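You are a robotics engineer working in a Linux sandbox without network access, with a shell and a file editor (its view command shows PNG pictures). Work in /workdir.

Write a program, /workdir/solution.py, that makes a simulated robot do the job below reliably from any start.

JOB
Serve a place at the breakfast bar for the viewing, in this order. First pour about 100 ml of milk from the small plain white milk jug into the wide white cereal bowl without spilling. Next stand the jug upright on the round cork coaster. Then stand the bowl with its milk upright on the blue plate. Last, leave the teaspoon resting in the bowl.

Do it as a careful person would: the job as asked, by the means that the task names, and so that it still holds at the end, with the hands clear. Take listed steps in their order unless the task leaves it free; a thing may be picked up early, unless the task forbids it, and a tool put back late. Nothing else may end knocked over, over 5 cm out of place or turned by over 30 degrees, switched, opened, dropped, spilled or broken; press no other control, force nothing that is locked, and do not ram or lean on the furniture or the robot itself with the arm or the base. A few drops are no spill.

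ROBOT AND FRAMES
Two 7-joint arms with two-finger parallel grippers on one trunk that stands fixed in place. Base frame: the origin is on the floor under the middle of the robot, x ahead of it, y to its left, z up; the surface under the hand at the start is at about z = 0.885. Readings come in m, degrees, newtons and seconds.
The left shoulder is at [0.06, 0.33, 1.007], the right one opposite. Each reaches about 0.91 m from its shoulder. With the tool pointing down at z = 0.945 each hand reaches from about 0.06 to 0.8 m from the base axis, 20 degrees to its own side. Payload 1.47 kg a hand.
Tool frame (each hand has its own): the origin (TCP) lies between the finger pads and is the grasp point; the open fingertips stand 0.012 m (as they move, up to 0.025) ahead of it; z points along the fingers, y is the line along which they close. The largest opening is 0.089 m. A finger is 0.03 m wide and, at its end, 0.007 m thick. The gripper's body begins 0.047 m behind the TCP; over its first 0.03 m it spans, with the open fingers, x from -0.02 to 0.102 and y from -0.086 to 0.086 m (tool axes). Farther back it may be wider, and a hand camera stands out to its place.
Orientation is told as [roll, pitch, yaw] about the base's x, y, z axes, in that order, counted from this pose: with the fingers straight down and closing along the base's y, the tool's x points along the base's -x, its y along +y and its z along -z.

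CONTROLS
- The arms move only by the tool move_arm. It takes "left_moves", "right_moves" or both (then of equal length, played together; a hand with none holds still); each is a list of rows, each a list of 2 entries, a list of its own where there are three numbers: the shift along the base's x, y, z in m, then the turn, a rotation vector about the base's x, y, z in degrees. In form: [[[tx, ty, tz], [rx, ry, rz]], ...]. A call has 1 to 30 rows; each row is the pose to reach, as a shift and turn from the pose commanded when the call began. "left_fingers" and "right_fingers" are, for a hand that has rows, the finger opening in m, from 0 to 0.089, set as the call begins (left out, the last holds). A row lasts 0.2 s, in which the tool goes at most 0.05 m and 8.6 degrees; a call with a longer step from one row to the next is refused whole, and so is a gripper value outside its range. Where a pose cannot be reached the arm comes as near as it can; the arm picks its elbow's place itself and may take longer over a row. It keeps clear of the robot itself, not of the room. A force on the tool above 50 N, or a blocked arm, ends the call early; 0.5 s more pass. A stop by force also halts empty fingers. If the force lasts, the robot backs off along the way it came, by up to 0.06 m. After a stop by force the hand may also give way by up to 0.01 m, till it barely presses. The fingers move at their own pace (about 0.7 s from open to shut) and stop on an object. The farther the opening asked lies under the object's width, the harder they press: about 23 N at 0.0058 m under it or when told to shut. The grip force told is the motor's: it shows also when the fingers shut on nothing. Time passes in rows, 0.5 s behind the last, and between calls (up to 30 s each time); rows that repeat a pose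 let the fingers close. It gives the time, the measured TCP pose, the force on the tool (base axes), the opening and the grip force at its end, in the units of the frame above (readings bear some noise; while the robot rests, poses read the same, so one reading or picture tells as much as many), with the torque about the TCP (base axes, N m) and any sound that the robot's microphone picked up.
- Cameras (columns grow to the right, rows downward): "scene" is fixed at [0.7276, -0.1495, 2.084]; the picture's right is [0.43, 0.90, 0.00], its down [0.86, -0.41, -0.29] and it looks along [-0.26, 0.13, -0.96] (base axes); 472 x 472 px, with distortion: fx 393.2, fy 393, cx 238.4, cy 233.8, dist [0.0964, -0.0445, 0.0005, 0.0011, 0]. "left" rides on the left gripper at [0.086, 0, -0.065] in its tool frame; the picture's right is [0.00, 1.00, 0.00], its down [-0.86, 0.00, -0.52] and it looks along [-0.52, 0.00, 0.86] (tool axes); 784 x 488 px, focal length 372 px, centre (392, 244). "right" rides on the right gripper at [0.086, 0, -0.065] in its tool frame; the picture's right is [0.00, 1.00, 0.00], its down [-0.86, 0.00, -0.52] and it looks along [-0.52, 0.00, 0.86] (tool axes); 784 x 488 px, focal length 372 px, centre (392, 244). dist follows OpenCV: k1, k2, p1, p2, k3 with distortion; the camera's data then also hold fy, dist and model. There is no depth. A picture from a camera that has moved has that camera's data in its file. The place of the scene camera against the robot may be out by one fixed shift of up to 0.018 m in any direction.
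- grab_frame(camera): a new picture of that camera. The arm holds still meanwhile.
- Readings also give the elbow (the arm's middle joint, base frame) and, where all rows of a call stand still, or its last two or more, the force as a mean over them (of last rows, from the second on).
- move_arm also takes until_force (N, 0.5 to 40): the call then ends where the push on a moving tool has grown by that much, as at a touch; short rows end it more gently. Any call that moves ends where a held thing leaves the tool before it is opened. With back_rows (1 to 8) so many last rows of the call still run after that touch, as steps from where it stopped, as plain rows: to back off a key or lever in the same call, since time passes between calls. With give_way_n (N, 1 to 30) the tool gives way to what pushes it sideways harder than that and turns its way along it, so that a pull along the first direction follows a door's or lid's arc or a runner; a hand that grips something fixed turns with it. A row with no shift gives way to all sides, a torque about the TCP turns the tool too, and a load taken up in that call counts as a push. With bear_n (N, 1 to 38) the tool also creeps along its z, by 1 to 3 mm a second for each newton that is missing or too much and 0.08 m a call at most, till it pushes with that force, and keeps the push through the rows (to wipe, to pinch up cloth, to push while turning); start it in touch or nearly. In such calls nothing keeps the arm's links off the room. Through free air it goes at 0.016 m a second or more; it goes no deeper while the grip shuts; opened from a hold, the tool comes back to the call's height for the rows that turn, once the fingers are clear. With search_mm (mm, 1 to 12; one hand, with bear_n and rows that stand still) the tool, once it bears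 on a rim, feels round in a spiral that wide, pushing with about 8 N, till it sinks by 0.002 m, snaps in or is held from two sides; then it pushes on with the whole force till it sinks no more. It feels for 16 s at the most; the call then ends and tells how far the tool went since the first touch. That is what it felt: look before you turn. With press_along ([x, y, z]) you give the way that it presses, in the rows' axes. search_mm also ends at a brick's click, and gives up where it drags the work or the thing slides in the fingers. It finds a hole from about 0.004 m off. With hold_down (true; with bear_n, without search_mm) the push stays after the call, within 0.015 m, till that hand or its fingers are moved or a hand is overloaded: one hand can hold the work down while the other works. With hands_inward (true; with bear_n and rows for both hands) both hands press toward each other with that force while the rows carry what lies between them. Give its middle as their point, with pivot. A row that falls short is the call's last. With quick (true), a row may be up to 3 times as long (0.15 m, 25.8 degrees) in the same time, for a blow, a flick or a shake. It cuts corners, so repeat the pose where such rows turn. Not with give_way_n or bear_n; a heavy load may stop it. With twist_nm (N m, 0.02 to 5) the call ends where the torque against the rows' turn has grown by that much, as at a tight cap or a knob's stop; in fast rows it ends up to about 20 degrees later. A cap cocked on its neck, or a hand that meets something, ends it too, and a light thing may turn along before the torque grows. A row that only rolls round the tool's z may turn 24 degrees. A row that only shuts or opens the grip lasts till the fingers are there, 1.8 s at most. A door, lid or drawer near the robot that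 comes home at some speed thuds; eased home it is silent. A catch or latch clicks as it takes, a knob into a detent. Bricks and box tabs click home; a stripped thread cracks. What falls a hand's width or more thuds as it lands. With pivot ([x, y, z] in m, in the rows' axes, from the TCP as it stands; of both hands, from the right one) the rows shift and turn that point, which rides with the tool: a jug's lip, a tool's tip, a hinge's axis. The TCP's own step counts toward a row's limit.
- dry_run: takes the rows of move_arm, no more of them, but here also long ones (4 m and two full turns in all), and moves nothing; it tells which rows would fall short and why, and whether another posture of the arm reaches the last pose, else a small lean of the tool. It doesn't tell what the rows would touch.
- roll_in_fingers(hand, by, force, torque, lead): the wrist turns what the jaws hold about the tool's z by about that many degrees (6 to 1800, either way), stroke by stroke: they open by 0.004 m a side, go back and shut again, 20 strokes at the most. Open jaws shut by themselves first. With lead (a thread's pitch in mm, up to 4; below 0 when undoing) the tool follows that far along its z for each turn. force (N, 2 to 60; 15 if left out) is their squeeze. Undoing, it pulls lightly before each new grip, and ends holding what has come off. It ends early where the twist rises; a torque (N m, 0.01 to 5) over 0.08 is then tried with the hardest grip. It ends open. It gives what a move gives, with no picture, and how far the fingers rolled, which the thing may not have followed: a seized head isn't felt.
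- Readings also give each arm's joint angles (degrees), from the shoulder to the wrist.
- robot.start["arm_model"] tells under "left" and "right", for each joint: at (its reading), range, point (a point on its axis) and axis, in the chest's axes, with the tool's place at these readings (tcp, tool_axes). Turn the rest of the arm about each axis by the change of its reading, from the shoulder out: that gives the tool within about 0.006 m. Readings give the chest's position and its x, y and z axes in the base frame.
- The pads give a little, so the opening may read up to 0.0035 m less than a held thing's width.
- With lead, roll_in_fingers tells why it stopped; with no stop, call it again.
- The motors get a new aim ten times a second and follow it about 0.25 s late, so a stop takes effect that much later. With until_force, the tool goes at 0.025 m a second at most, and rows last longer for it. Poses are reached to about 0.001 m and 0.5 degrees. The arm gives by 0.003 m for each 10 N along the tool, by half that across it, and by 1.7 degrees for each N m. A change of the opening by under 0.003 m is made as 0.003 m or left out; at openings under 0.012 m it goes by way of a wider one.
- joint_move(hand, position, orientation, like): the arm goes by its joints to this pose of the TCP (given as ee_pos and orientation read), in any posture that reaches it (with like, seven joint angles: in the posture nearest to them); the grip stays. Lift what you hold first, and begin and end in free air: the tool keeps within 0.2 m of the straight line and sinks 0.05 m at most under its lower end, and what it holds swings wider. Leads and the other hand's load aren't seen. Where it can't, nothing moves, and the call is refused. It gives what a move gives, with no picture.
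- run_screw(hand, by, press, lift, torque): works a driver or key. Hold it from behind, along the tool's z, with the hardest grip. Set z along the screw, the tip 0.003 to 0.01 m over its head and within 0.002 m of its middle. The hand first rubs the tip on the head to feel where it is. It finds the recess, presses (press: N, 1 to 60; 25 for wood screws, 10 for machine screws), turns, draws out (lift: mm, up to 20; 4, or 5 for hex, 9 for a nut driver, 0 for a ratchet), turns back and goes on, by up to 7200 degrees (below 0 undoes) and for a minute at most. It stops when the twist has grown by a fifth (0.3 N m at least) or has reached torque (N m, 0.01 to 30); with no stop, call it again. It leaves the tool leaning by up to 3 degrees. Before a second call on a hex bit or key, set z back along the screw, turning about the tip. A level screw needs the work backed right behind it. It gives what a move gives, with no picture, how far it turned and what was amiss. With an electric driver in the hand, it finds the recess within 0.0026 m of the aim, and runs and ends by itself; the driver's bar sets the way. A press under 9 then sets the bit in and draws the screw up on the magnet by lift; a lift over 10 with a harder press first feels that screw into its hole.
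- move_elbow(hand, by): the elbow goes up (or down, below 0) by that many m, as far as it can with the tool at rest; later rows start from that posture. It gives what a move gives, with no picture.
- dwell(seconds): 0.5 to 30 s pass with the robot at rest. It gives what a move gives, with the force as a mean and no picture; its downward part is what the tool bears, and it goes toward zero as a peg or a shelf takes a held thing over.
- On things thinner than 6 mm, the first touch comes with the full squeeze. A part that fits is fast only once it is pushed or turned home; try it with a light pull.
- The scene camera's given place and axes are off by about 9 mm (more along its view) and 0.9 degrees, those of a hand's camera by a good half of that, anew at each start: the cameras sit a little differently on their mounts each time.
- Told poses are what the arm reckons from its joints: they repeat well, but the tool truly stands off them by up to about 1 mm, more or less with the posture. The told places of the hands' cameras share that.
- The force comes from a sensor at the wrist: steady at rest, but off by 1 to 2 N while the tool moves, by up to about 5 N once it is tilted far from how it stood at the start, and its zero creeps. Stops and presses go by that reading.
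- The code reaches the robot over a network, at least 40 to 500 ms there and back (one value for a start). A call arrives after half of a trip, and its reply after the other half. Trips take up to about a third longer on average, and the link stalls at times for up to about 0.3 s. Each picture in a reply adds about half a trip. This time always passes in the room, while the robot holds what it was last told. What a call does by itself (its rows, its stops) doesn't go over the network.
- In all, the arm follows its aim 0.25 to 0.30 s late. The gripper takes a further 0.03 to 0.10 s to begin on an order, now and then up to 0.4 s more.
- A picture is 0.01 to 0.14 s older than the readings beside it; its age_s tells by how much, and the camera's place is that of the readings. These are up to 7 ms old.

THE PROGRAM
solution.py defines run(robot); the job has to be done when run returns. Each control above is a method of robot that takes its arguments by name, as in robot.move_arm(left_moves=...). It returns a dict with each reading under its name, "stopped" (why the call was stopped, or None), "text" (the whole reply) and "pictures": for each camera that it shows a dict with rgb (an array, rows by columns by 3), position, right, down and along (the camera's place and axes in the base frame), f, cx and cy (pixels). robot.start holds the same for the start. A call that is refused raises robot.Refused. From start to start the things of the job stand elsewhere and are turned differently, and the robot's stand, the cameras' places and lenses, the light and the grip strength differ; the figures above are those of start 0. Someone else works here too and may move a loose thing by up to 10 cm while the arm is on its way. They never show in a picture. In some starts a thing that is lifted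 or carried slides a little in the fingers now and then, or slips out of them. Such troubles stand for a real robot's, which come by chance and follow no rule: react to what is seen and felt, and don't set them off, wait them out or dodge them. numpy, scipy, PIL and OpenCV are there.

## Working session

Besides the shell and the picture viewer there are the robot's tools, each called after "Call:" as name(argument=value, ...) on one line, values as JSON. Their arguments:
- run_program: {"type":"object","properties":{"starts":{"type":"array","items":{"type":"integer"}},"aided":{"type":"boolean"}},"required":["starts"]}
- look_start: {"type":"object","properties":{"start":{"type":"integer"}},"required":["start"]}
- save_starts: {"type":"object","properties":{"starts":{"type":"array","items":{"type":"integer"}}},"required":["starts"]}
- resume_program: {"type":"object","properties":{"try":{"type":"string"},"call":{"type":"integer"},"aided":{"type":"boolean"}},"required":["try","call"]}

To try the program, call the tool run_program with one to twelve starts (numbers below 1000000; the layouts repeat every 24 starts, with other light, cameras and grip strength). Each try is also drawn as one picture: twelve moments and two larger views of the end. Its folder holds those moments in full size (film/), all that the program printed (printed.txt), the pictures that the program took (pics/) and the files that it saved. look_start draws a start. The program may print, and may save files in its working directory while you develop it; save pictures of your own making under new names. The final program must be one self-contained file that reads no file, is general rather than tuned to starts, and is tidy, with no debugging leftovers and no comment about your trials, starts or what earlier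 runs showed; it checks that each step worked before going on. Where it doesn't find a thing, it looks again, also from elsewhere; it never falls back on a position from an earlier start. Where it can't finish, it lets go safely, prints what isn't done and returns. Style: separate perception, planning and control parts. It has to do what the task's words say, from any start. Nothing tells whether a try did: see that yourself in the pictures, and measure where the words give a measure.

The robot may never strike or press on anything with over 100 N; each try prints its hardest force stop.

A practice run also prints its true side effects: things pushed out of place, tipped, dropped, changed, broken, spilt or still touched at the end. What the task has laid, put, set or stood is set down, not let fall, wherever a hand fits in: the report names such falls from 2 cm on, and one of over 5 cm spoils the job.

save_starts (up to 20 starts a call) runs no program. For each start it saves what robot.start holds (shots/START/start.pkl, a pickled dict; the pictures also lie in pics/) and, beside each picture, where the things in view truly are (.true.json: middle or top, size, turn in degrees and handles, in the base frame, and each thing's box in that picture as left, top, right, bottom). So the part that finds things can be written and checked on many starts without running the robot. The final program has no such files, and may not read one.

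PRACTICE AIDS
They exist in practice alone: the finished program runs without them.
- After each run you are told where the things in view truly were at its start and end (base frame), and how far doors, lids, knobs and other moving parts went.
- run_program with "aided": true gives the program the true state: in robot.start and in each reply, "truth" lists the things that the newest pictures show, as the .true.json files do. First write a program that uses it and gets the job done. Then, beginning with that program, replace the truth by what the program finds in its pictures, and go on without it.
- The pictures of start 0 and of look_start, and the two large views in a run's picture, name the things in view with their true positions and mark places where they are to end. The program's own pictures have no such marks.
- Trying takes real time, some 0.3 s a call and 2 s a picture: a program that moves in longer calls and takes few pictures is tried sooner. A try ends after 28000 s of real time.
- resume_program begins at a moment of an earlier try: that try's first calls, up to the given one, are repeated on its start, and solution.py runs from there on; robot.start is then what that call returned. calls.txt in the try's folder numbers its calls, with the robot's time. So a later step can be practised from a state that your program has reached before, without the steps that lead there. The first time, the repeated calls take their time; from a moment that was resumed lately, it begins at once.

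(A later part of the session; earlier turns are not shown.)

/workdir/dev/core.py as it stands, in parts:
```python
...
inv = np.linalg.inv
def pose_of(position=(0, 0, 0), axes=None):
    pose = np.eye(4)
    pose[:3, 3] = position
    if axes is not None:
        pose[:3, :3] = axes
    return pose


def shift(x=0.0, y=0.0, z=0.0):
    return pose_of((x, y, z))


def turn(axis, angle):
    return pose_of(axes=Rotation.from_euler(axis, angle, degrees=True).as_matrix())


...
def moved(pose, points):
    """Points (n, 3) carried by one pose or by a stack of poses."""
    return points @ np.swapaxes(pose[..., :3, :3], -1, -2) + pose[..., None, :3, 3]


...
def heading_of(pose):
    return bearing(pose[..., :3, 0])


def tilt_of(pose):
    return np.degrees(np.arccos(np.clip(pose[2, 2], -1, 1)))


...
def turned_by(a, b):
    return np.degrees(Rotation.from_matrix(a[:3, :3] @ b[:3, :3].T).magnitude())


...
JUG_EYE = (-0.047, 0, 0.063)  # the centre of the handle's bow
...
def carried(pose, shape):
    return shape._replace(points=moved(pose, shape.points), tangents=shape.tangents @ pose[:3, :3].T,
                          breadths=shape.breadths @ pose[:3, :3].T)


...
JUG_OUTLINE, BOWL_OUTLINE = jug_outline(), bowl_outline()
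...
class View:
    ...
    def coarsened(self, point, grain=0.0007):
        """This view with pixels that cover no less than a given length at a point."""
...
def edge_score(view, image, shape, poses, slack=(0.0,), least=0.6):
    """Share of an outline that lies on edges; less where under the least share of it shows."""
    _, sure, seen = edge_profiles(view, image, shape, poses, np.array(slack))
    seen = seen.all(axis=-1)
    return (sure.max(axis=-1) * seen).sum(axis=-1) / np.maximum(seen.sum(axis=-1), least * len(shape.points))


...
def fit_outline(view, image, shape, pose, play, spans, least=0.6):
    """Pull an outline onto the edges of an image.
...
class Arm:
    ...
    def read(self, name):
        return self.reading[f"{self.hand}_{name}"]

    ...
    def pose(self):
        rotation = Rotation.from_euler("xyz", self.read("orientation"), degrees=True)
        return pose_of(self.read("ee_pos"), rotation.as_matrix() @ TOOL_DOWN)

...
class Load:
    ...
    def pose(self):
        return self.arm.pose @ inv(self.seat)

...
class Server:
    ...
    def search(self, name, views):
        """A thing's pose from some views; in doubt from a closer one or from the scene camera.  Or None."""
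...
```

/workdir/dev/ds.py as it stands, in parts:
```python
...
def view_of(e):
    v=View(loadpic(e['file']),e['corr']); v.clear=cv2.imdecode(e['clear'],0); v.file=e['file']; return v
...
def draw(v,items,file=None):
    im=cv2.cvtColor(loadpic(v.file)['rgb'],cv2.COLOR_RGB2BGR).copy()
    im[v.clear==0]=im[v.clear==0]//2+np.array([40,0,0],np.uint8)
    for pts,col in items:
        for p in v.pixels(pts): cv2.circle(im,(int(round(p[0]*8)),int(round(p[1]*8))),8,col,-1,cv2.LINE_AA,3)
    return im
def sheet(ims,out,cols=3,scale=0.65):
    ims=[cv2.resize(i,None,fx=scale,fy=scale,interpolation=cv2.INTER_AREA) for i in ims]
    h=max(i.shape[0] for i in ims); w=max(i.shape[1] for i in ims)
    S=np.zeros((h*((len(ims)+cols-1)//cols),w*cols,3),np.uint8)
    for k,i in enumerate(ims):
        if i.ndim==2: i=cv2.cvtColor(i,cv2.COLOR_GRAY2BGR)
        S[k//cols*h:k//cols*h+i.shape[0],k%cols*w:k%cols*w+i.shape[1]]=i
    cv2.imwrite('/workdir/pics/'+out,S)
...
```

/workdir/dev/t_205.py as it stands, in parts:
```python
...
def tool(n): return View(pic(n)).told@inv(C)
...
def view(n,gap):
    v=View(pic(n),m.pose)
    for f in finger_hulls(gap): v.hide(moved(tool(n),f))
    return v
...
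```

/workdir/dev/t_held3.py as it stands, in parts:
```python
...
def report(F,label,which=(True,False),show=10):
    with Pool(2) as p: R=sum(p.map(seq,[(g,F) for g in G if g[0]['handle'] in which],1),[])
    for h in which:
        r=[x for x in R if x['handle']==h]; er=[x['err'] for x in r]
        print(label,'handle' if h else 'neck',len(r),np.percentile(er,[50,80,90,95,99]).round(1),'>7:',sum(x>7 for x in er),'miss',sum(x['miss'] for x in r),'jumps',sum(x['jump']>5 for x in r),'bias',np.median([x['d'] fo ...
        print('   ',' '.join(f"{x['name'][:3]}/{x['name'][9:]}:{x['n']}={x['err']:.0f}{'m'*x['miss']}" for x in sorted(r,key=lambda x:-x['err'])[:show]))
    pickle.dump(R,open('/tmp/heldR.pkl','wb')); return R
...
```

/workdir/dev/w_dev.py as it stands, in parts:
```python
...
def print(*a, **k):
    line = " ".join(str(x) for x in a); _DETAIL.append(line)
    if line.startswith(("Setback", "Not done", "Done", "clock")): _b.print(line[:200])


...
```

Call:
run_program(starts=[205], aided=true)

```text
start 205: the program ran to its end; ended at 280 s after 145 calls; force stops 0; side effects: none; picture: runs/050_start205/film.png
truly, at the start (base frame, m): milk jug middle [0.759, 0.05, 0.935], turned 161.0 degrees; cereal bowl middle [0.505, -0.202, 0.919], turned -145.0 degrees; coaster middle [0.848, -0.086, 0.888], turned -89.0 degrees; side plate middle [0.4, 0.115, 0.903], turned -90.0 degrees; teaspoon middle [0.332, 0.421, 0.892], turned -176.0 degrees; dinner plate middle [0.4, 0.115, 0.899], turned -90.0 degrees; round place mat middle [0.4, 0.115, 0.886], turned -90.0 degrees
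truly, at the end (base frame, m): milk jug middle [0.832, -0.077, 0.941], turned 146.0 degrees; cereal bowl middle [0.399, 0.115, 0.932], turned -101.0 degrees; coaster middle [0.848, -0.086, 0.888], turned -89.0 degrees; side plate middle [0.4, 0.115, 0.903], turned -90.0 degrees; teaspoon middle [0.391, 0.144, 0.945], turned -78.0 degrees
truly, parts that move: tap lever turns from 0 (shut) to 50 (open) degrees: 0 at the start, 0 to 0 on the way, 0 at the end
Done, with about 110 ml of milk in the bowl
[R3] gj14.3 held@9:turn20 [h3] ml0/0.17 r110w20 ml19/0.82 r21w97 ml110/0.89 [h2] pick8 streak0.36
clock 279.8 calls 145 pics 35 cpu 30
```

```bash
cd /workdir/dev; sed -i 's/    v=View(pic(n),m.pose)$/    v=View(pic(n),m.pose); v.file=R+f"{n:03d}_right.png"/' t_205.py; export OMP_NUM_THREADS=1 OPENBLAS_NUM_THREADS=1; python3 t_205.py | tail -30; cat ../runs/050_start205/detail.txt | sed -n 1,60p | cut -c1-170
```

```text
 [ 0.9138 -0.0092 -0.4062  0.0632]
 [ 0.      0.      0.      1.    ]] 23.965016123190647
37 old None dip 31.76151686196512
   (-36, 0, 3, 0, 0.004, 0.008) 0.51 0.5 [-34.   2.   0.] tilt 42 tcp in jug [-0.065  -0.0119  0.0573]
   (-32, 5, 3, 0, 0.004, 0.008) 0.5 0.54 [-32.   5.   4.] tilt 40 tcp in jug [-0.0647 -0.0128  0.0569]
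   (-52, -5, 21, 0, 0.004, 0.008) 0.49 0.44 [-54.  17. -12.] tilt 63 tcp in jug [-0.0603 -0.0093  0.0485]
   (-48, 5, 21, 0, 0.008, 0) 0.49 0.43 [-52.  22.  -3.] tilt 63 tcp in jug [-0.0621 -0.0006  0.0486]
   (-52, 0, 21, 0, 0.004, 0.008) 0.49 0.44 [-53.  19.  -9.] tilt 63 tcp in jug [-0.0612 -0.0095  0.0481]
   (-48, 5, 21, 0, 0.004, 0.008) 0.48 0.39 [-52.  22.  -4.] tilt 62 tcp in jug [-0.0616 -0.0097  0.0479]
43 old (np.float64(29.370092089772967), np.float64(28.294436788098267)) dip 23.874040187615478
   (-48, 5, 21, 0, 0.008, -0.004) 0.63 0.59 [-53.  20.  -4.] tilt 56 tcp in jug [-0.0637  0.0036  0.0504]
   (-52, 0, 21, 0, 0.008, -0.004) 0.6 0.57 [-55.  18.  -8.] tilt 57 tcp in jug [-0.0636  0.0032  0.051 ]
   (-52, 0, 21, 0, 0.008, 0) 0.6 0.55 [-54.  19.  -8.] tilt 57 tcp in jug [-0.0621 -0.0006  0.0494]
   (-56, -5, 21, 0, 0.008, -0.004) 0.6 0.56 [-56.  15. -12.] tilt 58 tcp in jug [-0.064   0.003   0.0516]
   (-52, -5, 21, 0, 0.008, -0.004) 0.59 0.58 [-55.  16. -11.] tilt 57 tcp in jug [-0.0639  0.0033  0.0512]
   (-52, -5, 21, 0, 0.004, 0.004) 0.59 0.54 [-55.  16. -12.] tilt 56 tcp in jug [-0.0627 -0.0056  0.05  ]
58 old None dip 31.79279871503566
   (-36, 5, 9, 0, 0.004, 0.008) 0.54 0.57 [-33.   8.   2.] tilt 41 tcp in jug [-0.0628 -0.0132  0.0549]
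   (-32, 5, 9, 0, 0.004, 0.008) 0.54 0.54 [-30.   9.   5.] tilt 39 tcp in jug [-0.0628 -0.0139  0.0551]
   (-52, 0, 21, 0, 0.004, 0.008) 0.54 0.47 [-53.  20. -10.] tilt 63 tcp in jug [-0.0605 -0.0096  0.0482]
   (-52, 0, 21, 0, 0.008, 0) 0.52 0.46 [-54.  20.  -8.] tilt 64 tcp in jug [-0.062  -0.0006  0.0491]
   (-40, 0, 9, 0, 0.004, 0.008) 0.5 0.47 [-38.   7.  -3.] tilt 46 tcp in jug [-0.0641 -0.0116  0.0553]
   (-36, 0, 9, 0, 0.004, 0.008) 0.49 0.53 [-36.   7.  -1.] tilt 44 tcp in jug [-0.064  -0.0119  0.0555]
63 old None dip 23.860050783001377
   (-52, 0, 21, 0, 0.008, -0.004) 0.61 0.51 [-54.  19.  -9.] tilt 57 tcp in jug [-0.0636  0.0031  0.0509]
   (-56, -5, 21, 0, 0.008, -0.004) 0.6 0.52 [-56.  16. -14.] tilt 57 tcp in jug [-0.0648  0.0032  0.052 ]
   (-56, 0, 21, 0, 0.008, -0.004) 0.53 0.52 [-55.  18. -10.] tilt 57 tcp in jug [-0.0641  0.0029  0.051 ]
   (-32, 5, 15, 0, 0.004, 0.008) 0.53 0.59 [-29.  17.   8.] tilt 33 tcp in jug [-0.0638 -0.0142  0.054 ]
   (-40, 5, 9, 0, 0.008, -0.008) 0.52 0.44 [-40.   9.   2.] tilt 40 tcp in jug [-0.0643  0.005   0.055 ]
   (-52, 5, 21, 0, 0.008, -0.004) 0.52 0.57 [-54.  21.  -6.] tilt 57 tcp in jug [-0.0646  0.0033  0.0505]
   [2] SWING [ 17.   0.   3.  73. -12.  73.  20.] [36.1, 0.1, -16.0, 73.2, -12.4, 72.7, 20.3]
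   [10] pic1 jug:  (0.7741,0.0452,0.885) h-19 s0.90 d203 err [-1.4  0.9  0. ] -0
   [10] pic3 jug:  (0.7784,0.0504,0.885) h-21 s0.86 d204 err [2.9 6.1 0.1] -2
   [10] pic1 bowl:  (0.5043,-0.1987,0.885) h0 s0.67 d362 err [-0.7  3.3 -0.1] 0
   [10] pic3 bowl:  (0.5061,-0.1968,0.885) h0 s0.92 d359 err [ 1.1  5.2 -0.2] 0
   [10] pic4 bowl:  (0.5078,-0.1973,0.885) h0 s0.85 d359 err [2.8 4.7 0.1] 0
   [10] pic1 coaster:  (0.8440,-0.0822,0.885) h0 s1.00 d337 err [-4.   3.8  0. ] 0
   [10] pic3 coaster:  (0.8482,-0.0811,0.885) h0 s1.00 d339 err [0.2 4.9 0. ] 0
   [10] pic1 plate:  (0.3970,0.1168,0.885) h0 s0.99 d206 err [-3.   1.8  0. ] 0
   [10] pic2 plate:  (0.3981,0.1160,0.885) h0 s0.99 d205 err [-1.9  1.   0. ] 0
   [10] pic4 plate:  (0.4039,0.1256,0.885) h0 s0.97 d198 err [ 3.9 10.6  0. ] 0
   [10] pic2 spoon:  (0.3311,0.4215,0.885) h-176 s0.61 d382 err [-0.9  0.5  0. ] -0
   map 54 600
[10] t=22 PLAN jug right pitch 24 skew 90 cost 3.2 goal (0.4201,-0.1968,0.978) h0
   [14] pic5 jug:  (0.7751,0.0441,0.885) h-20 s0.93 d1 err [-0.4 -0.2  0.1] -1
   [16] pic6 jug:  (0.7752,0.0437,0.885) h-19 s0.88 d0 err [-0.3 -0.6 -0. ] -0
   [20] pic7 close jug 0.82 d0.8 true-exp [0.1 0.7 0. ] 0 tilt 0
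   [22] pic8 close jug 0.83 d0.7 true-exp [0.1 0.7 0. ] 0 tilt 0
   [23] shut gap 0.0173 force 27.9 F [0.6, -1.1, 1.7] z 0.9511
   [24] way 0.50/0.45 s1.2 foot mm [25 26 26 26 25 25 25 25 25 45 76 97] [ -10    6  -17  109   51   98 -127]
   [27] GAP ('jug', 0.015) -> 0.0143
   [28] pic9 in hand s0.75 turn [-18.   7.   5.] tilt 28 true 26
   pic9 held jug tilt 26/28 off [  7.  24. -24.] gap 0.0143
   [28] pic9 bowl:  (0.5033,-0.2024,0.886) h0 s0.70 d6 err [-1.7 -0.4  0.6] 0
[28] t=72 PLAN jug right pitch 17 skew 83 cost 3.1 goal (0.4202,-0.2247,0.979) h15
   [30] pic10 in hand s0.81 turn [-0. -0. -0.] tilt 28 true 26
   pic10 held jug tilt 26/27 off [ -3.  25. -21.] gap 0.0143
   [30] pic10 bowl:  (0.5030,-0.2034,0.886) h0 s0.71 d1 err [-2.  -1.4  0.8] 0
   pic10 MILK None [0.0115 0.1669]
   [30] way 0.21/0.20 s1.0 foot mm [103  95  95  95  94  94  94  94  94  94  94  94] [ -10  -15  -14  141   54  102 -141]
   [34] pic11 in hand s0.89 turn [-3.  2. -0.] tilt 15 true 13
   pic11 held jug tilt 13/15 off [ -2.  17. -14.] gap 0.0143
   [39] pic12 in hand s0.80 turn [1. 1. 1.] tilt 53 true 53
   pic12 held jug tilt 53/53 off [ 40.  26. -36.] gap 0.0139
   [44] pic13 in hand s0.90 turn [ 0. -0. -0.] tilt 14 true 13
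   pic13 held jug tilt 13/15 off [ -1.  14. -11.] gap 0.0143
   [45] TIP 90 rest 215->110 weighed 20
   [45] way 0.19/0.18 s1.2 foot mm [ 98  98  98  98  98  98  98  99  99  99 100 104] [ -11   13  -17  100   49  105 -140]
   [48] pic14 in hand s0.84 turn [ 0. -0.  0.] tilt 29 true 28
   pic14 held jug tilt 28/29 off [ -3.  25. -22.] gap 0.0143
   [48] pic14 bowl:  (0.5029,-0.2035,0.886) h0 s0.68 d0 err [-2.1 -1.5  0.7] 0
   pic14 MILK 18.54166666666667 [0.0138 0.8242]
   [48] way 0.21/0.19 s1.0 foot mm [103  95  95  95  94  94  94  94  94  94  94  94] [  -9  -16  -15  142   55  100 -143]
   [52] pic15 in hand s0.89 turn [-1.  1. -0.] tilt 15 true 14
   pic15 held jug tilt 14/14 off [ -2.  14. -14.] gap 0.0139
   [61] TIP 81 rest 110->21 weighed 97
   [61] way 0.19/0.18 s1.2 foot mm [ 97  97  97  97  98  98  98  98  98  99  99 104] [ -11   13  -18  100   49  105 -140]
   [64] pic16 in hand s0.81 turn [-1.  1. -0.] tilt 30 true 29
   pic16 held jug tilt 29/29 off [ -3.  25. -25.] gap 0.0139
   [64] pic16 bowl:  (0.5030,-0.2030,0.885) h0 s0.76 d0 err [-2.  -1.   0.4] 0
   pic16 MILK 109.50000000000013 [0.03  0.886]
[64] t=132 PLAN jug right pitch 17 skew 82 cost 2.2 goal (0.8482,-0.0811,0.911) h-15
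   [64] way 0.27/0.29 s1.2 foot mm [104 104 104 104 104 104 104 104 104 104 104 104] [   2   37  -12   70   69   70 -107]
   [67] pic17 in hand s0.89 turn [-0.  2.  0.] tilt 30 true 29
   pic17 held jug tilt 29/29 off [ 10.  23. -25.] gap 0.0139
   [67] pic17 coaster:  (0.8457,-0.0870,0.885) h0 s0.99 d6 err [-2.3 -1.   0. ] 0
   [67] way 0.21/0.16 s1.0 foot mm [103  69  41  32  32  31  31  31  31  31  31  31] [   9   44   -1   75   90   55 -124]
   [70] pic18 in hand s0.88 turn [0. 3. 2.] tilt 15 true 14
   pic18 held jug tilt 14/15 off [  9.  12. -13.] gap 0.0139
   [73] release jug dz 5.8 gap 0.0139
```

View /workdir/pics/s.png

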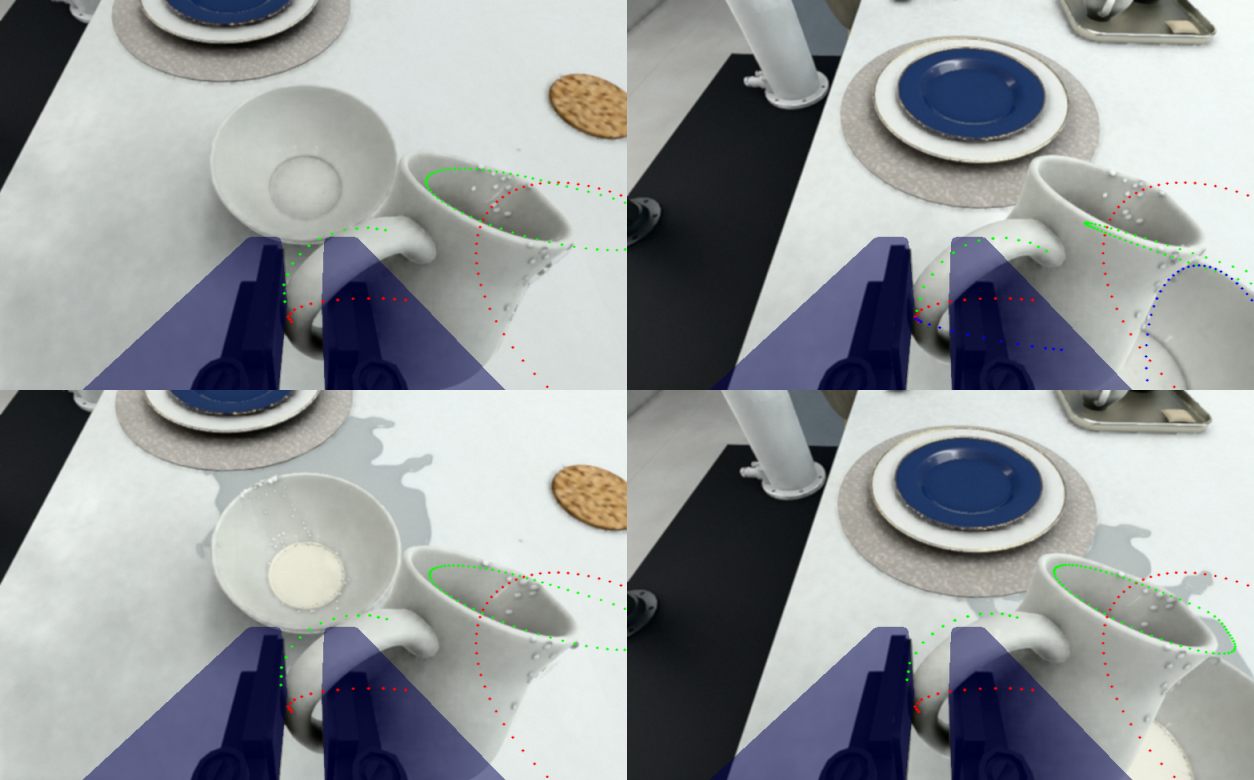

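```bash
cd /workdir; cat > solution.py <<'EOF'
import pickle
def run(robot):
    s = robot.start
    print({k: v for k, v in s.items() if k.startswith("right")})
    r = robot.grab_frame(camera="right")
    print([t for t in r["truth"] if "jug" in t["name"]])
    d = robot.dwell(seconds=1)
    print({k: v for k, v in d.items() if k.startswith("right")})
    pickle.dump((r, d), open("r.pkl", "wb"))
EOF
```

```text
(no output)
```

Call:
resume_program(try="049_start205", call=27, aided=true)

```text
start 205: the program ran to its end; ended at 74 s after 2 calls; force stops 0; side effects: milk jug is still touched; picture: runs/051_start205/film.png
truly, at the start (base frame, m): milk jug middle [0.759, 0.05, 0.935], turned 161.0 degrees; cereal bowl middle [0.505, -0.202, 0.919], turned -145.0 degrees; coaster middle [0.848, -0.086, 0.888], turned -89.0 degrees; side plate middle [0.4, 0.115, 0.903], turned -90.0 degrees; teaspoon middle [0.332, 0.421, 0.892], turned -176.0 degrees; dinner plate middle [0.4, 0.115, 0.899], turned -90.0 degrees; round place mat middle [0.4, 0.115, 0.886], turned -90.0 degrees
truly, at the end (base frame, m): milk jug middle [0.544, -0.32, 1.018], turned -158.0 degrees; cereal bowl middle [0.505, -0.202, 0.919], turned -145.0 degrees; coaster middle [0.848, -0.086, 0.888], turned -89.0 degrees; side plate middle [0.4, 0.115, 0.903], turned -90.0 degrees; teaspoon middle [0.332, 0.421, 0.892], turned -176.0 degrees
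{'right_ee_pos': [0.5049, -0.3368, 1.048], 'right_orientation': [1.2, 58.2, -89.4], 'right_force': [0.3, -0.3, -4.2], 'right_ft_torque': [0.03, 0.16, 0.06], 'right_finger_gap': 0.0143, 'right_finger_force': 27.7, 'right_joint angles': [-11.5, 6.4, -16.3, 109.2, 51.4, 97.6, -126.9], 'right_elbow': [0.138, -0.3609, 1.2932], "right joints allow a turn about the tool's z of": [300.0, -40.0]}
[{'name': 'milk jug', 'centre': [0.544, -0.32, 1.018], 'size': [0.115, 0.075, 0.1], 'yaw': -158.0, 'tilt': 33, 'foot_top_z': [0.939, 1.097], 'handles': [[0.503, -0.331, 1.053]]}]
{'right_ee_pos': [0.505, -0.3366, 1.0477], 'right_orientation': [1.1, 58.3, -89.5], 'right_force': [0.1, -0.3, -4.3], 'right_mean force': [0.15, -0.27, -4.25], 'right_ft_torque': [0.05, 0.16, 0.04], 'right_finger_gap': 0.0143, 'right_finger_force': 28.3, 'right_joint angles': [-11.5, 6.5, -16.3, 109.2, 51.5, 97.6, -126.9], 'right_elbow': [0.139, -0.361, 1.2919]}
```

```bash
cd /workdir/dev; cat > t_205b.py <<'EOF'
exec(open('t_205.py').read().split('ims=[]')[0])
ims=[]
for n in (37,43,58,63):
    v=view(n,.0143); T=tool(n); last=T@inv(seat)
    near=v.coarsened(moved(last,JUG_OUTLINE.points).mean(axis=0),0.001); dim=.4*near.light
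    pinch,eye=pose_of(T[:3,3],last[:3,:3]),last@shift(*JUG_EYE); shape=carried(inv(pinch)@last,JUG_OUTLINE)
    G=[(s,y,g,dx,dz) for s in range(-48,1,4) for y in range(-5,45,4) for g in range(-3,26,4) for dx in (-.005,0,.005) for dz in (-.005,0,.005)]
    P=np.array([T@shift(dx,0,dz)@turn('y',s)@inv(T)@pinch@turn('z',y)@inv(pinch)@eye@turn('y',g)@inv(eye)@pinch for s,y,g,dx,dz in G])
    sc=np.concatenate([edge_score(near,dim,shape,P[i:i+200],(-1,1),.45) for i in range(0,len(P),200)])
    best=None
    for i in np.argsort(-sc)[:6]:
        f=fit_outline(near,dim,shape,P[i],[.002]*3+[4]*3,(3,2,1.5),.45); J=f.pose@inv(pinch)@last
        print('  ',G[i],round(sc[i],2),round(f.score,2),Rotation.from_matrix((inv(last)@J)[:3,:3]).as_rotvec(degrees=True).round(),'tilt',round(tilt_of(J)),'h',round(heading_of(J)),'tcp in jug',(inv(J)@T)[:3,3],(J@shift(-.0175,0,.05))[:3,3])
        if best is None or f.score>best[0]: best=(f.score,J)
    ims.append(draw(v,[(moved(last,JUG_OUTLINE.points),(0,0,255)),(moved(best[1],JUG_OUTLINE.points),(0,255,0))]))
sheet(ims,'s.png',2,.8)
EOF
export OMP_NUM_THREADS=1 OPENBLAS_NUM_THREADS=1; python3 t_205b.py | tail -24
```

```text
   (-16, 27, 13, 0, 0.005) 0.77 0.85 [-20.  20.  28.] tilt 34 h 20 tcp in jug [-0.0712 -0.0068  0.0577] [ 0.547  -0.3207  1.0156]
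   (-16, 27, 17, 0, 0.005) 0.77 0.83 [-20.  20.  28.] tilt 34 h 20 tcp in jug [-0.0707 -0.0069  0.0572] [ 0.5466 -0.3208  1.0161]
   (-12, 31, 17, 0, 0) 0.77 0.8 [-20.  20.  30.] tilt 34 h 22 tcp in jug [-0.0677 -0.0031  0.056 ] [ 0.545  -0.3227  1.0189]
   (-12, 31, 13, 0, 0) 0.73 0.8 [-20.  20.  30.] tilt 34 h 22 tcp in jug [-0.068  -0.0034  0.0566] [ 0.5452 -0.3227  1.0185]
   (-12, 35, 21, 0.005, -0.005) 0.71 0.73 [-20.  22.  32.] tilt 36 h 24 tcp in jug [-0.062   0.0004  0.053 ] [ 0.5416 -0.325   1.0238]
   (-16, 31, 13, 0, 0) 0.7 0.8 [-20.  20.  30.] tilt 34 h 22 tcp in jug [-0.0681 -0.0035  0.0566] [ 0.5453 -0.3227  1.0184]
   (-16, 27, 17, 0, 0.005) 0.76 0.84 [-22.  20.  26.] tilt 29 h 21 tcp in jug [-0.0709 -0.0068  0.0571] [ 0.3979 -0.1823  1.0148]
   (-20, 23, 13, 0, 0.005) 0.71 0.85 [-22.  20.  25.] tilt 29 h 20 tcp in jug [-0.0716 -0.0078  0.0577] [ 0.3985 -0.1821  1.0141]
   (-24, 23, 13, 0, 0.005) 0.7 0.85 [-23.  19.  25.] tilt 29 h 20 tcp in jug [-0.0716 -0.008   0.0576] [ 0.3986 -0.1822  1.0141]
   (-16, 27, 13, 0, 0) 0.68 0.76 [-22.  20.  27.] tilt 29 h 22 tcp in jug [-0.0679 -0.0039  0.0564] [ 0.3962 -0.1842  1.0172]
   (-16, 31, 21, 0.005, -0.005) 0.67 0.63 [-21.  22.  30.] tilt 30 h 25 tcp in jug [-0.0618  0.0002  0.0529] [ 0.3922 -0.1868  1.0222]
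   (-20, 27, 17, 0, 0.005) 0.67 0.84 [-22.  20.  25.] tilt 29 h 20 tcp in jug [-0.071  -0.0072  0.0571] [ 0.3981 -0.1824  1.0146]
   (-16, 27, 17, 0, 0.005) 0.73 0.83 [-21.  20.  26.] tilt 35 h 17 tcp in jug [-0.0708 -0.0068  0.0569] [ 0.5476 -0.323   1.0161]
   (-20, 23, 13, 0, 0.005) 0.7 0.83 [-21.  20.  25.] tilt 35 h 17 tcp in jug [-0.0712 -0.0077  0.0575] [ 0.548  -0.3229  1.0155]
   (-16, 27, 13, 0, 0) 0.68 0.79 [-22.  20.  28.] tilt 36 h 20 tcp in jug [-0.0683 -0.0033  0.0566] [ 0.5463 -0.3248  1.0184]
   (-12, 27, 17, 0, 0.005) 0.68 0.83 [-21.  20.  26.] tilt 35 h 18 tcp in jug [-0.0706 -0.0065  0.0569] [ 0.5475 -0.323   1.0162]
   (-16, 27, 21, 0.005, 0) 0.67 0.75 [-21.  22.  28.] tilt 36 h 19 tcp in jug [-0.0655 -0.0024  0.0539] [ 0.5445 -0.3256  1.021 ]
   (-16, 31, 21, 0.005, -0.005) 0.66 0.7 [-21.  22.  30.] tilt 37 h 21 tcp in jug [-0.0623  0.0004  0.053 ] [ 0.5426 -0.3269  1.0236]
   (-16, 23, 17, 0, 0.005) 0.67 0.74 [-24.  22.  22.] tilt 31 h 15 tcp in jug [-0.0703 -0.0075  0.056 ] [ 0.3988 -0.1861  1.0144]
   (-20, 23, 17, 0, 0.005) 0.67 0.73 [-24.  21.  21.] tilt 32 h 15 tcp in jug [-0.0702 -0.008   0.056 ] [ 0.3988 -0.1861  1.0144]
   (-24, 23, 17, 0.005, -0.005) 0.66 0.62 [-27.  20.  20.] tilt 33 h 14 tcp in jug [-0.0626  0.0002  0.0528] [ 0.3965 -0.1943  1.0236]
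   (-16, 27, 17, 0, 0) 0.63 0.73 [-24.  22.  25.] tilt 32 h 18 tcp in jug [-0.0676 -0.0029  0.0557] [ 0.3973 -0.1884  1.0168]
   (-20, 27, 21, 0.005, 0) 0.63 0.64 [-25.  23.  24.] tilt 33 h 17 tcp in jug [-0.0653 -0.0027  0.0536] [ 0.3959 -0.1892  1.0188]
   (-24, 19, 13, 0, 0.005) 0.61 0.71 [-25.  21.  20.] tilt 31 h 14 tcp in jug [-0.0702 -0.0093  0.0563] [ 0.3989 -0.1859  1.0141]
```

View /workdir/pics/s.png

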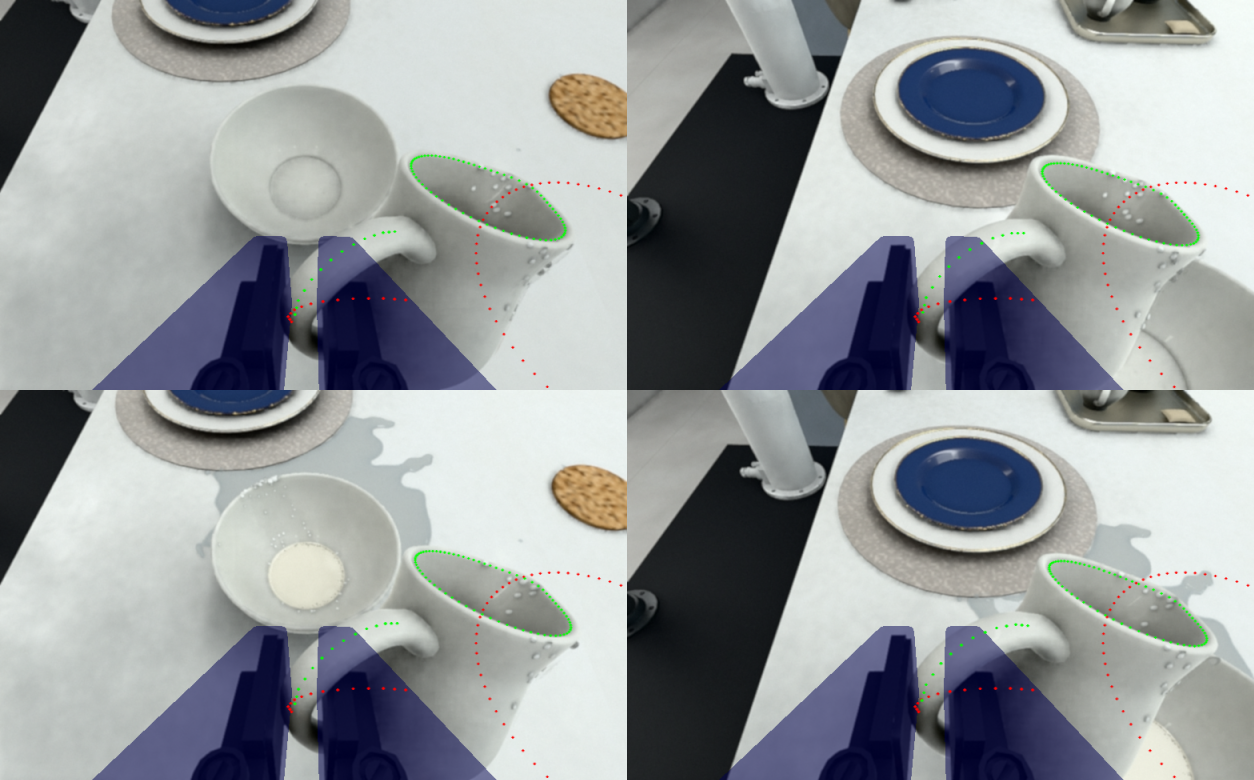

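```bash
cd /workdir/dev; export OMP_NUM_THREADS=1 OPENBLAS_NUM_THREADS=1; ls -la /tmp/held.pkl; cat t_held2.py | head -40; grep -n "LOW_PITCHES\|VIEW_PITCH\|BY_HANDLE =\|BY_NECK =\|BY_RIM =\|BY_STEM =\|Style =" p3_plan.py p4_plan.py | head; grep -h "in hand" ../runs/0[3-5]*/detail.txt | python3 -c "
import sys,re,numpy as np
R=[];S=[];M=[]
for l in sys.stdin:
    s=float(re.search(r' s(\d\.\d+)',l).group(1)); S.append(s)
    m=re.search(r'turn \[(.*?)\]',l)
    if m: R.append([float(x) for x in m.group(1).split()]+[s])
    else: M.append(s)
R=np.array(R); print(len(S),'miss',M,np.percentile(S,[1,2,5,10,25,50]))
for r in R[np.linalg.norm(R[:,:3],axis=1)>12]: print(r)
"; time python3 t_held3.py
```

```text
-rw-r--r-- 1 agent agent 3360170 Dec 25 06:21 /tmp/held.pkl
from ds import *
from scipy.optimize import least_squares
from multiprocessing import Pool
def build():
    U=[e['truth']['milk jug'] for e in entries('04*',['jug']) if 'milk jug' in e['truth'] and e['truth']['milk jug']['tilt']==0]
    H=np.mean([(inv(true_pose('jug',t))@[*t['handles'][0],1])[:3] for t in U],axis=0); print('handle',H)
    C=np.array([-.0175,0,.05]); out=[]
    for e in entries('0[234]*',['held']):
        t=e['truth']['milk jug']; last,tool=e['args']
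        local=inv(last)@tool; handle=local[0,3]<-.04
        def res(x):
            P=nudged(last,x); p=moved(P,np.array([C,H]))
            r=[*(p[0]-t['centre'])*1000,*(p[1]-t['handles'][0])*1000,tilt_of(P)-t['tilt']]
            if t['tilt']<40: r.append(wrapped(heading_of(P)-t['yaw']-180))
            q=(inv(P)@tool)[:3,3]; r+=list((q-local[:3,3])*1000/4)
            return r
        s=min((least_squares(res,[0,0,0,a,0,0],x_scale=[.001]*3+[1]*3) for a in(-15,0,15)),key=lambda s:s.cost)
        e['T']=nudged(last,s.x); e['cost']=s.cost; e['handle']=handle; out.append(e)
    pickle.dump(out,open('/tmp/held.pkl','wb'))
if __name__=='__main__':
    build(); E=pickle.load(open('/tmp/held.pkl','rb'))
    print(np.percentile([e['cost'] for e in E],[50,90,99]))
    for h in (True,False):
        er=[turned_by(e['out'][0],e['T']) for e in E if e['handle']==h and e['out'][0] is not None]
        print(h,len(er),np.percentile(er,[50,80,90,95,99]).round(1),'miss',sum(e['handle']==h and e['out'][0] is None for e in E))
p3_plan.py:13:VIEW_HEIGHT, VIEW_PITCH = BAR + 0.27, 32.0  # of the camera and of the hand, to look while it holds the jug
p3_plan.py:14:LOW_PITCHES = (11.0, 17.0, 24.0)  # of a hand at the jug's handle; a flatter one would touch the bar
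p3_plan.py:18:Style = namedtuple("Style", "opening gaps lift")
p3_plan.py:19:BY_HANDLE, BY_NECK = Style(0.03, (0.013, 0.022), 0.025), Style(OPEN, (0.056, 0.07), 0.008)
p3_plan.py:20:BY_RIM, BY_STEM = Style(0.04, (0.006, 0.022), 0.02), Style(0.03, (0.002, 0.014), 0.015)
p4_plan.py:330:    tools = pitched(tools, VIEW_PITCH)
842 miss [0.34, 0.41, 0.29, 0.13, 0.06, 0.12, 0.05, 0.06, 0.11, 0.11, 0.04, 0.13, 0.11, 0.04, 0.05, 0.46, 0.52, 0.44, 0.48, 0.54, 0.78] [0.1141 0.4764 0.71   0.76   0.8    0.84  ]
[16.    4.   -1.    0.81]
[-11.     6.     3.     0.82]
[-13.    14.    -2.     0.86]
[-12.    -0.     1.     0.75]
[ 3.   13.    0.    0.85]
[-14.     4.     2.     0.78]
[-13.    16.    -3.     0.83]
[ 10.   -16.     3.     0.84]
[-5.   11.   -0.    0.71]
[  4.   -12.    -0.     0.66]
[10.   15.    1.    0.82]
[ -8.   -13.    -2.     0.83]
[ 6.   15.    0.    0.87]
[ -8.   -15.    -2.     0.79]
[ 7.   16.    0.    0.81]
[ -9.   -14.    -2.     0.76]
[ 8.   16.    1.    0.81]
[ -9.   -15.    -2.     0.76]
[ 8.  15.   2.   0.8]
[ -9.   -15.    -0.     0.78]
[ 9.   17.    1.    0.77]
[-11.   -16.    -3.     0.77]
[12.  17.   3.   0.8]
[-12.   -17.    -3.     0.75]
[-15.     4.     1.     0.83]
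[-9.    8.    1.    0.87]
[12.   13.    1.    0.77]
[ -9.   -15.    -2.     0.77]
[11.    7.   -3.    0.91]
[-10.     7.     5.     0.81]
[-6.   18.    8.    0.83]
[10.   7.  -2.   0.8]
[-18.     7.     5.     0.75]
100
base handle 595 [2.  2.9 3.6 4.3 5.9] >7: 4 miss 0 jumps 77 bias [0.1 0.8 0.1] lip [2.4 5.5 7.1] 0.06s
    029/5:33=9 029/5:34=9 028/6:28=8 040/98:12=7 042/112:20=7 032/22:11=6 028/6:26=6 042/115:26=6 040/99:18=6 033/73:20=5 042/112:17=5 042/115:25=5 033/73:21=5 035/85:15=5 042/115:21=5 035/71:28=5 042/115:24=5 042/115:23=5 040/101:13=5 035/85:20=5 035/71:29=5 042/106:16=5 030/7:18=5 041/122:19=5 042/116:20=5 042/115:22=5 040/99:16=5 033/71:31=5 026/1:13=4 028/7:11=4
base neck 40 [2.5 4.8 5.3 5.4 6.1] >7: 0 miss 0 jumps 3 bias [ 0.   0.4 -0.1] lip [2.4 8.1 9.1] 0.06s
    042/103:13=6 033/71:11=5 028/6:14=5 035/71:11=5 033/71:10=5 042/103:14=5 035/84:13=5 030/6:10=5 042/103:15=5 030/6:9=4 027/4:9=3 033/76:14=3 042/103:10=3 034/81:9=3 033/71:17=3 027/6:9=3 042/103:11=3 042/103:12=3 040/102:9=3 042/110:9=3 042/116:10=2 034/81:10=2 040/100:9=2 035/71:10=2 035/83:10=2 042/107:10=2 035/83:9=2 042/107:9=1 035/86:9=1 042/114:9=1
real	0m32.219s
user	1m1.128s
sys	0m1.859s
```

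```bash
cd /workdir/dev; export OMP_NUM_THREADS=1 OPENBLAS_NUM_THREADS=1; sed -i "s/entries('0\[234\]\*',\['held'\])/entries('0[2345]*',['held'])/" t_held2.py; sed -i "s/        t=e\['truth'\]\['milk jug'\]; last,tool=e\['args'\]/        if 'milk jug' not in e['truth']: continue\n        t=e['truth']['milk jug']; last,tool=e['args']/" t_held2.py; python3 t_held2.py
cat > t_held4.py <<'EOF'
from t_held3 import *
def slid_poses(last, tool, swings, yaws, sags):
    pinch, eye = pose_of(tool[:3, 3], last[:3, :3]), last @ shift(*JUG_EYE)
    a = np.array([tool @ turn("y", swing) @ inv(tool) @ pinch @ turn("z", yaw) @ inv(pinch) for swing in swings for yaw in yaws])
    b = np.array([eye @ shift(z=z) @ turn("y", sag) @ inv(eye) for sag in sags for z in (-0.003, 0, 0.003)])
    return (a[:, None] @ b @ pinch).reshape(-1, 4, 4)
def new(view,last,tool,e=None,SURE=.68,PEN=.3,info=None):
    near = view.coarsened(moved(last, JUG_OUTLINE.points).mean(axis=0), 0.001)
    dim, pinch = 0.4 * near.light, pose_of(tool[:3, 3], last[:3, :3])
    sharp, shape = dim - cv2.GaussianBlur(dim, (0, 0), 2), carried(inv(pinch) @ last, JUG_OUTLINE)
    def merit(fit):
        return fit.score - PEN * np.tanh(turned_by(fit.pose, pinch) * .02 / PEN) + edge_score(near, sharp, shape, fit.pose, (-0.6, 0.6), 0.45)
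    fits=[fit_outline(near, dim, shape, pinch, [0.002] * 3 + [4] * 3, (3, 2, 1.5), 0.45)]
    for k,ranges in enumerate(((range(-16, 17, 4), (-5, 0, 5), range(-3, 22, 3)), (range(-36, 37, 4), range(-36, 37, 6), range(-12, 29, 4)))):
        guesses = slid_poses(last, tool, *ranges)
        scores=np.concatenate([edge_score(near, dim, shape, part, (-1, 1), 0.45) for part in np.array_split(guesses,len(guesses)//700+1)])
        fits += [fit_outline(near, dim, shape, start, [0.002] * 3 + [4] * 3, (3, 2, 1.5), 0.45) for start in guesses[np.argsort(-scores)[:4+4*k]]]
        best=max(fits,key=merit)
        if best.score>SURE: break
    if info is not None: info.update(score=best.score,stage=k)
    return best.pose @ inv(pinch) @ last if best.score > 0.55 else None
def synth(a):
    i,e=a; rng=np.random.default_rng(i); _,tool=e['args']; T=e['T']
    s,y,g=rng.uniform(-28,28),rng.uniform(-30,30),rng.uniform(0,22)
    last=T
    for _ in range(8):
        pinch=pose_of(tool[:3,3],last[:3,:3]); P=slid_poses(last,tool,[s],[y],[g])[1]@inv(pinch)@last
        last=T@inv(P)@last
    info={}; t0=time.process_time(); r=new(view_of(e),last,tool,info=info)
    return dict(name=e['name'],n=e['n'],sl=np.round([s,y,g]),err=None if r is None else turned_by(r,T),dt=time.process_time()-t0,**info)
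if __name__=='__main__':
    report(new,'new',which=(True,),show=14)
    H=[e for e in E if e['handle']][::4]
    with Pool(2) as p: R=p.map(synth,list(enumerate(H)))
    print(len(R),'miss',sum(r['err'] is None for r in R),'bad',sum((r['err'] or 0)>8 for r in R),np.mean([r['dt'] for r in R]))
    for r in R:
        if r['err'] is None or r['err']>8: print(r)
EOF
time python3 t_held4.py
```

```text
handle [-0.0708 -0.0002  0.0639]
[  0.3219   1.3307 244.6119]
True 877 [ 2.1  3.3  4.6  7.9 18.1] miss 31
False 40 [ 5.2  9.7 10.7 11.9 22.5] miss 0
new handle 861 [2.  3.  3.5 4.7 7.6] >7: 11 miss 0 jumps 108 bias [0.2 0.8 0.2] lip [2.3 5.3 7.7] 0.06s
    043/118:28=21 043/118:25=21 043/118:27=21 043/118:26=21 042/114:18=11 029/5:33=9 029/5:34=9 028/6:28=8 040/98:12=8 033/73:21=8 048/141:11=7 042/112:20=7 042/114:19=7 048/141:16=6
216 miss 1 bad 25 0.3176338805555556
{'name': '027_start2', 'n': 12, 'sl': array([17., 18., 11.]), 'err': np.float64(13.7811944456731), 'dt': 0.09690098400000013, 'score': np.float64(0.8283508567380556), 'stage': 0}
{'name': '028_start1', 'n': 9, 'sl': array([-10.,  29.,   7.]), 'err': np.float64(8.344448048565825), 'dt': 0.722037078, 'score': np.float64(0.787258104841857), 'stage': 1}
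{'name': '029_start5', 'n': 33, 'sl': array([ -7., -18.,   2.]), 'err': np.float64(8.442921952870986), 'dt': 0.5525785350000003, 'score': np.float64(0.6935524556430303), 'stage': 1}
{'name': '030_start7', 'n': 15, 'sl': array([ -1., -15.,  16.]), 'err': np.float64(9.036232859019469), 'dt': 0.10937859299999975, 'score': np.float64(0.7132188836564779), 'stage': 0}
{'name': '032_start22', 'n': 9, 'sl': array([25., 16.,  3.]), 'err': np.float64(14.282440140248925), 'dt': 0.10261291100000003, 'score': np.float64(0.726004601576672), 'stage': 0}
{'name': '033_start71', 'n': 27, 'sl': array([ 23., -25.,   6.]), 'err': np.float64(34.502460850854284), 'dt': 0.10596982499999985, 'score': np.float64(0.7159296386338874), 'stage': 0}
{'name': '033_start76', 'n': 28, 'sl': array([19., 22.,  5.]), 'err': np.float64(20.34387995231092), 'dt': 0.09965845499999926, 'score': np.float64(0.7196831639286351), 'stage': 0}
{'name': '033_start82', 'n': 22, 'sl': array([-10., -28.,   1.]), 'err': np.float64(23.7582409465351), 'dt': 0.09823837099999899, 'score': np.float64(0.7152200263953716), 'stage': 0}
{'name': '034_start81', 'n': 20, 'sl': array([ 6., 15., 17.]), 'err': np.float64(8.110573036731031), 'dt': 0.09911521299999926, 'score': np.float64(0.8849554656419447), 'stage': 0}
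{'name': '035_start71', 'n': 22, 'sl': array([25.,  1.,  1.]), 'err': np.float64(20.056765336455218), 'dt': 0.09523494499999963, 'score': np.float64(0.7121765091016359), 'stage': 0}
{'name': '035_start83', 'n': 16, 'sl': array([ -5., -22.,  11.]), 'err': np.float64(19.477573639620886), 'dt': 0.0975964100000013, 'score': np.float64(0.7588661836361958), 'stage': 0}
{'name': '035_start85', 'n': 17, 'sl': array([ -0., -12.,   6.]), 'err': np.float64(8.239778461862445), 'dt': 0.10102577700000026, 'score': np.float64(0.7884348391216269), 'stage': 0}
{'name': '040_start100', 'n': 25, 'sl': array([28., 21.,  5.]), 'err': np.float64(13.292472782826332), 'dt': 0.09657864599999932, 'score': np.float64(0.863223999847382), 'stage': 0}
{'name': '040_start98', 'n': 12, 'sl': array([-7., 11., 11.]), 'err': None, 'dt': 0.5629818449999995, 'score': np.float64(0.49601983799053245), 'stage': 1}
{'name': '040_start98', 'n': 16, 'sl': array([-12.,  25.,  18.]), 'err': np.float64(8.408843246293777), 'dt': 0.5692459700000008, 'score': np.float64(0.7627076225466477), 'stage': 1}
{'name': '041_start104', 'n': 12, 'sl': array([13., 14., 12.]), 'err': np.float64(9.307000387216894), 'dt': 0.09572765599999933, 'score': np.float64(0.7117304595941044), 'stage': 0}
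{'name': '042_start103', 'n': 27, 'sl': array([ 13., -21.,  10.]), 'err': np.float64(26.217411042606898), 'dt': 0.09704039700000067, 'score': np.float64(0.8308827895958331), 'stage': 0}
{'name': '042_start110', 'n': 15, 'sl': array([26.,  0., 12.]), 'err': np.float64(19.56757698804919), 'dt': 0.10379999099999893, 'score': np.float64(0.8118216236683725), 'stage': 0}
{'name': '042_start112', 'n': 21, 'sl': array([ 4., 17., 12.]), 'err': np.float64(15.744646217577627), 'dt': 0.0965713259999994, 'score': np.float64(0.7336709378278817), 'stage': 0}
{'name': '042_start116', 'n': 15, 'sl': array([27., 17., 14.]), 'err': np.float64(13.786169274874137), 'dt': 0.09722906800000075, 'score': np.float64(0.6976084203230855), 'stage': 0}
{'name': '043_start128', 'n': 10, 'sl': array([-18.,  25.,  13.]), 'err': np.float64(8.267085619701794), 'dt': 0.5958956810000018, 'score': np.float64(0.7540183174614113), 'stage': 1}
{'name': '048_start129', 'n': 14, 'sl': array([-27.,   5.,  19.]), 'err': np.float64(8.391411891583287), 'dt': 0.5785045969999985, 'score': np.float64(0.7969677110879471), 'stage': 1}
{'name': '048_start133', 'n': 10, 'sl': array([ 3.,  8., 19.]), 'err': np.float64(8.0349360520668), 'dt': 0.0951837349999991, 'score': np.float64(0.7738386612073406), 'stage': 0}
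{'name': '048_start138', 'n': 18, 'sl': array([  2., -25.,  22.]), 'err': np.float64(10.190527042191876), 'dt': 0.703720226999998, 'score': np.float64(0.7808370363590008), 'stage': 1}
{'name': '048_start138', 'n': 22, 'sl': array([26., 18.,  2.]), 'err': np.float64(8.942327326210123), 'dt': 0.556531305, 'score': np.float64(0.793024508930991), 'stage': 1}
{'name': '048_start145', 'n': 16, 'sl': array([12., 11.,  9.]), 'err': np.float64(15.216474169938111), 'dt': 0.09736188400000145, 'score': np.float64(0.6877273398771317), 'stage': 0}
real	1m21.278s
user	2m35.347s
sys	0m2.991s
```

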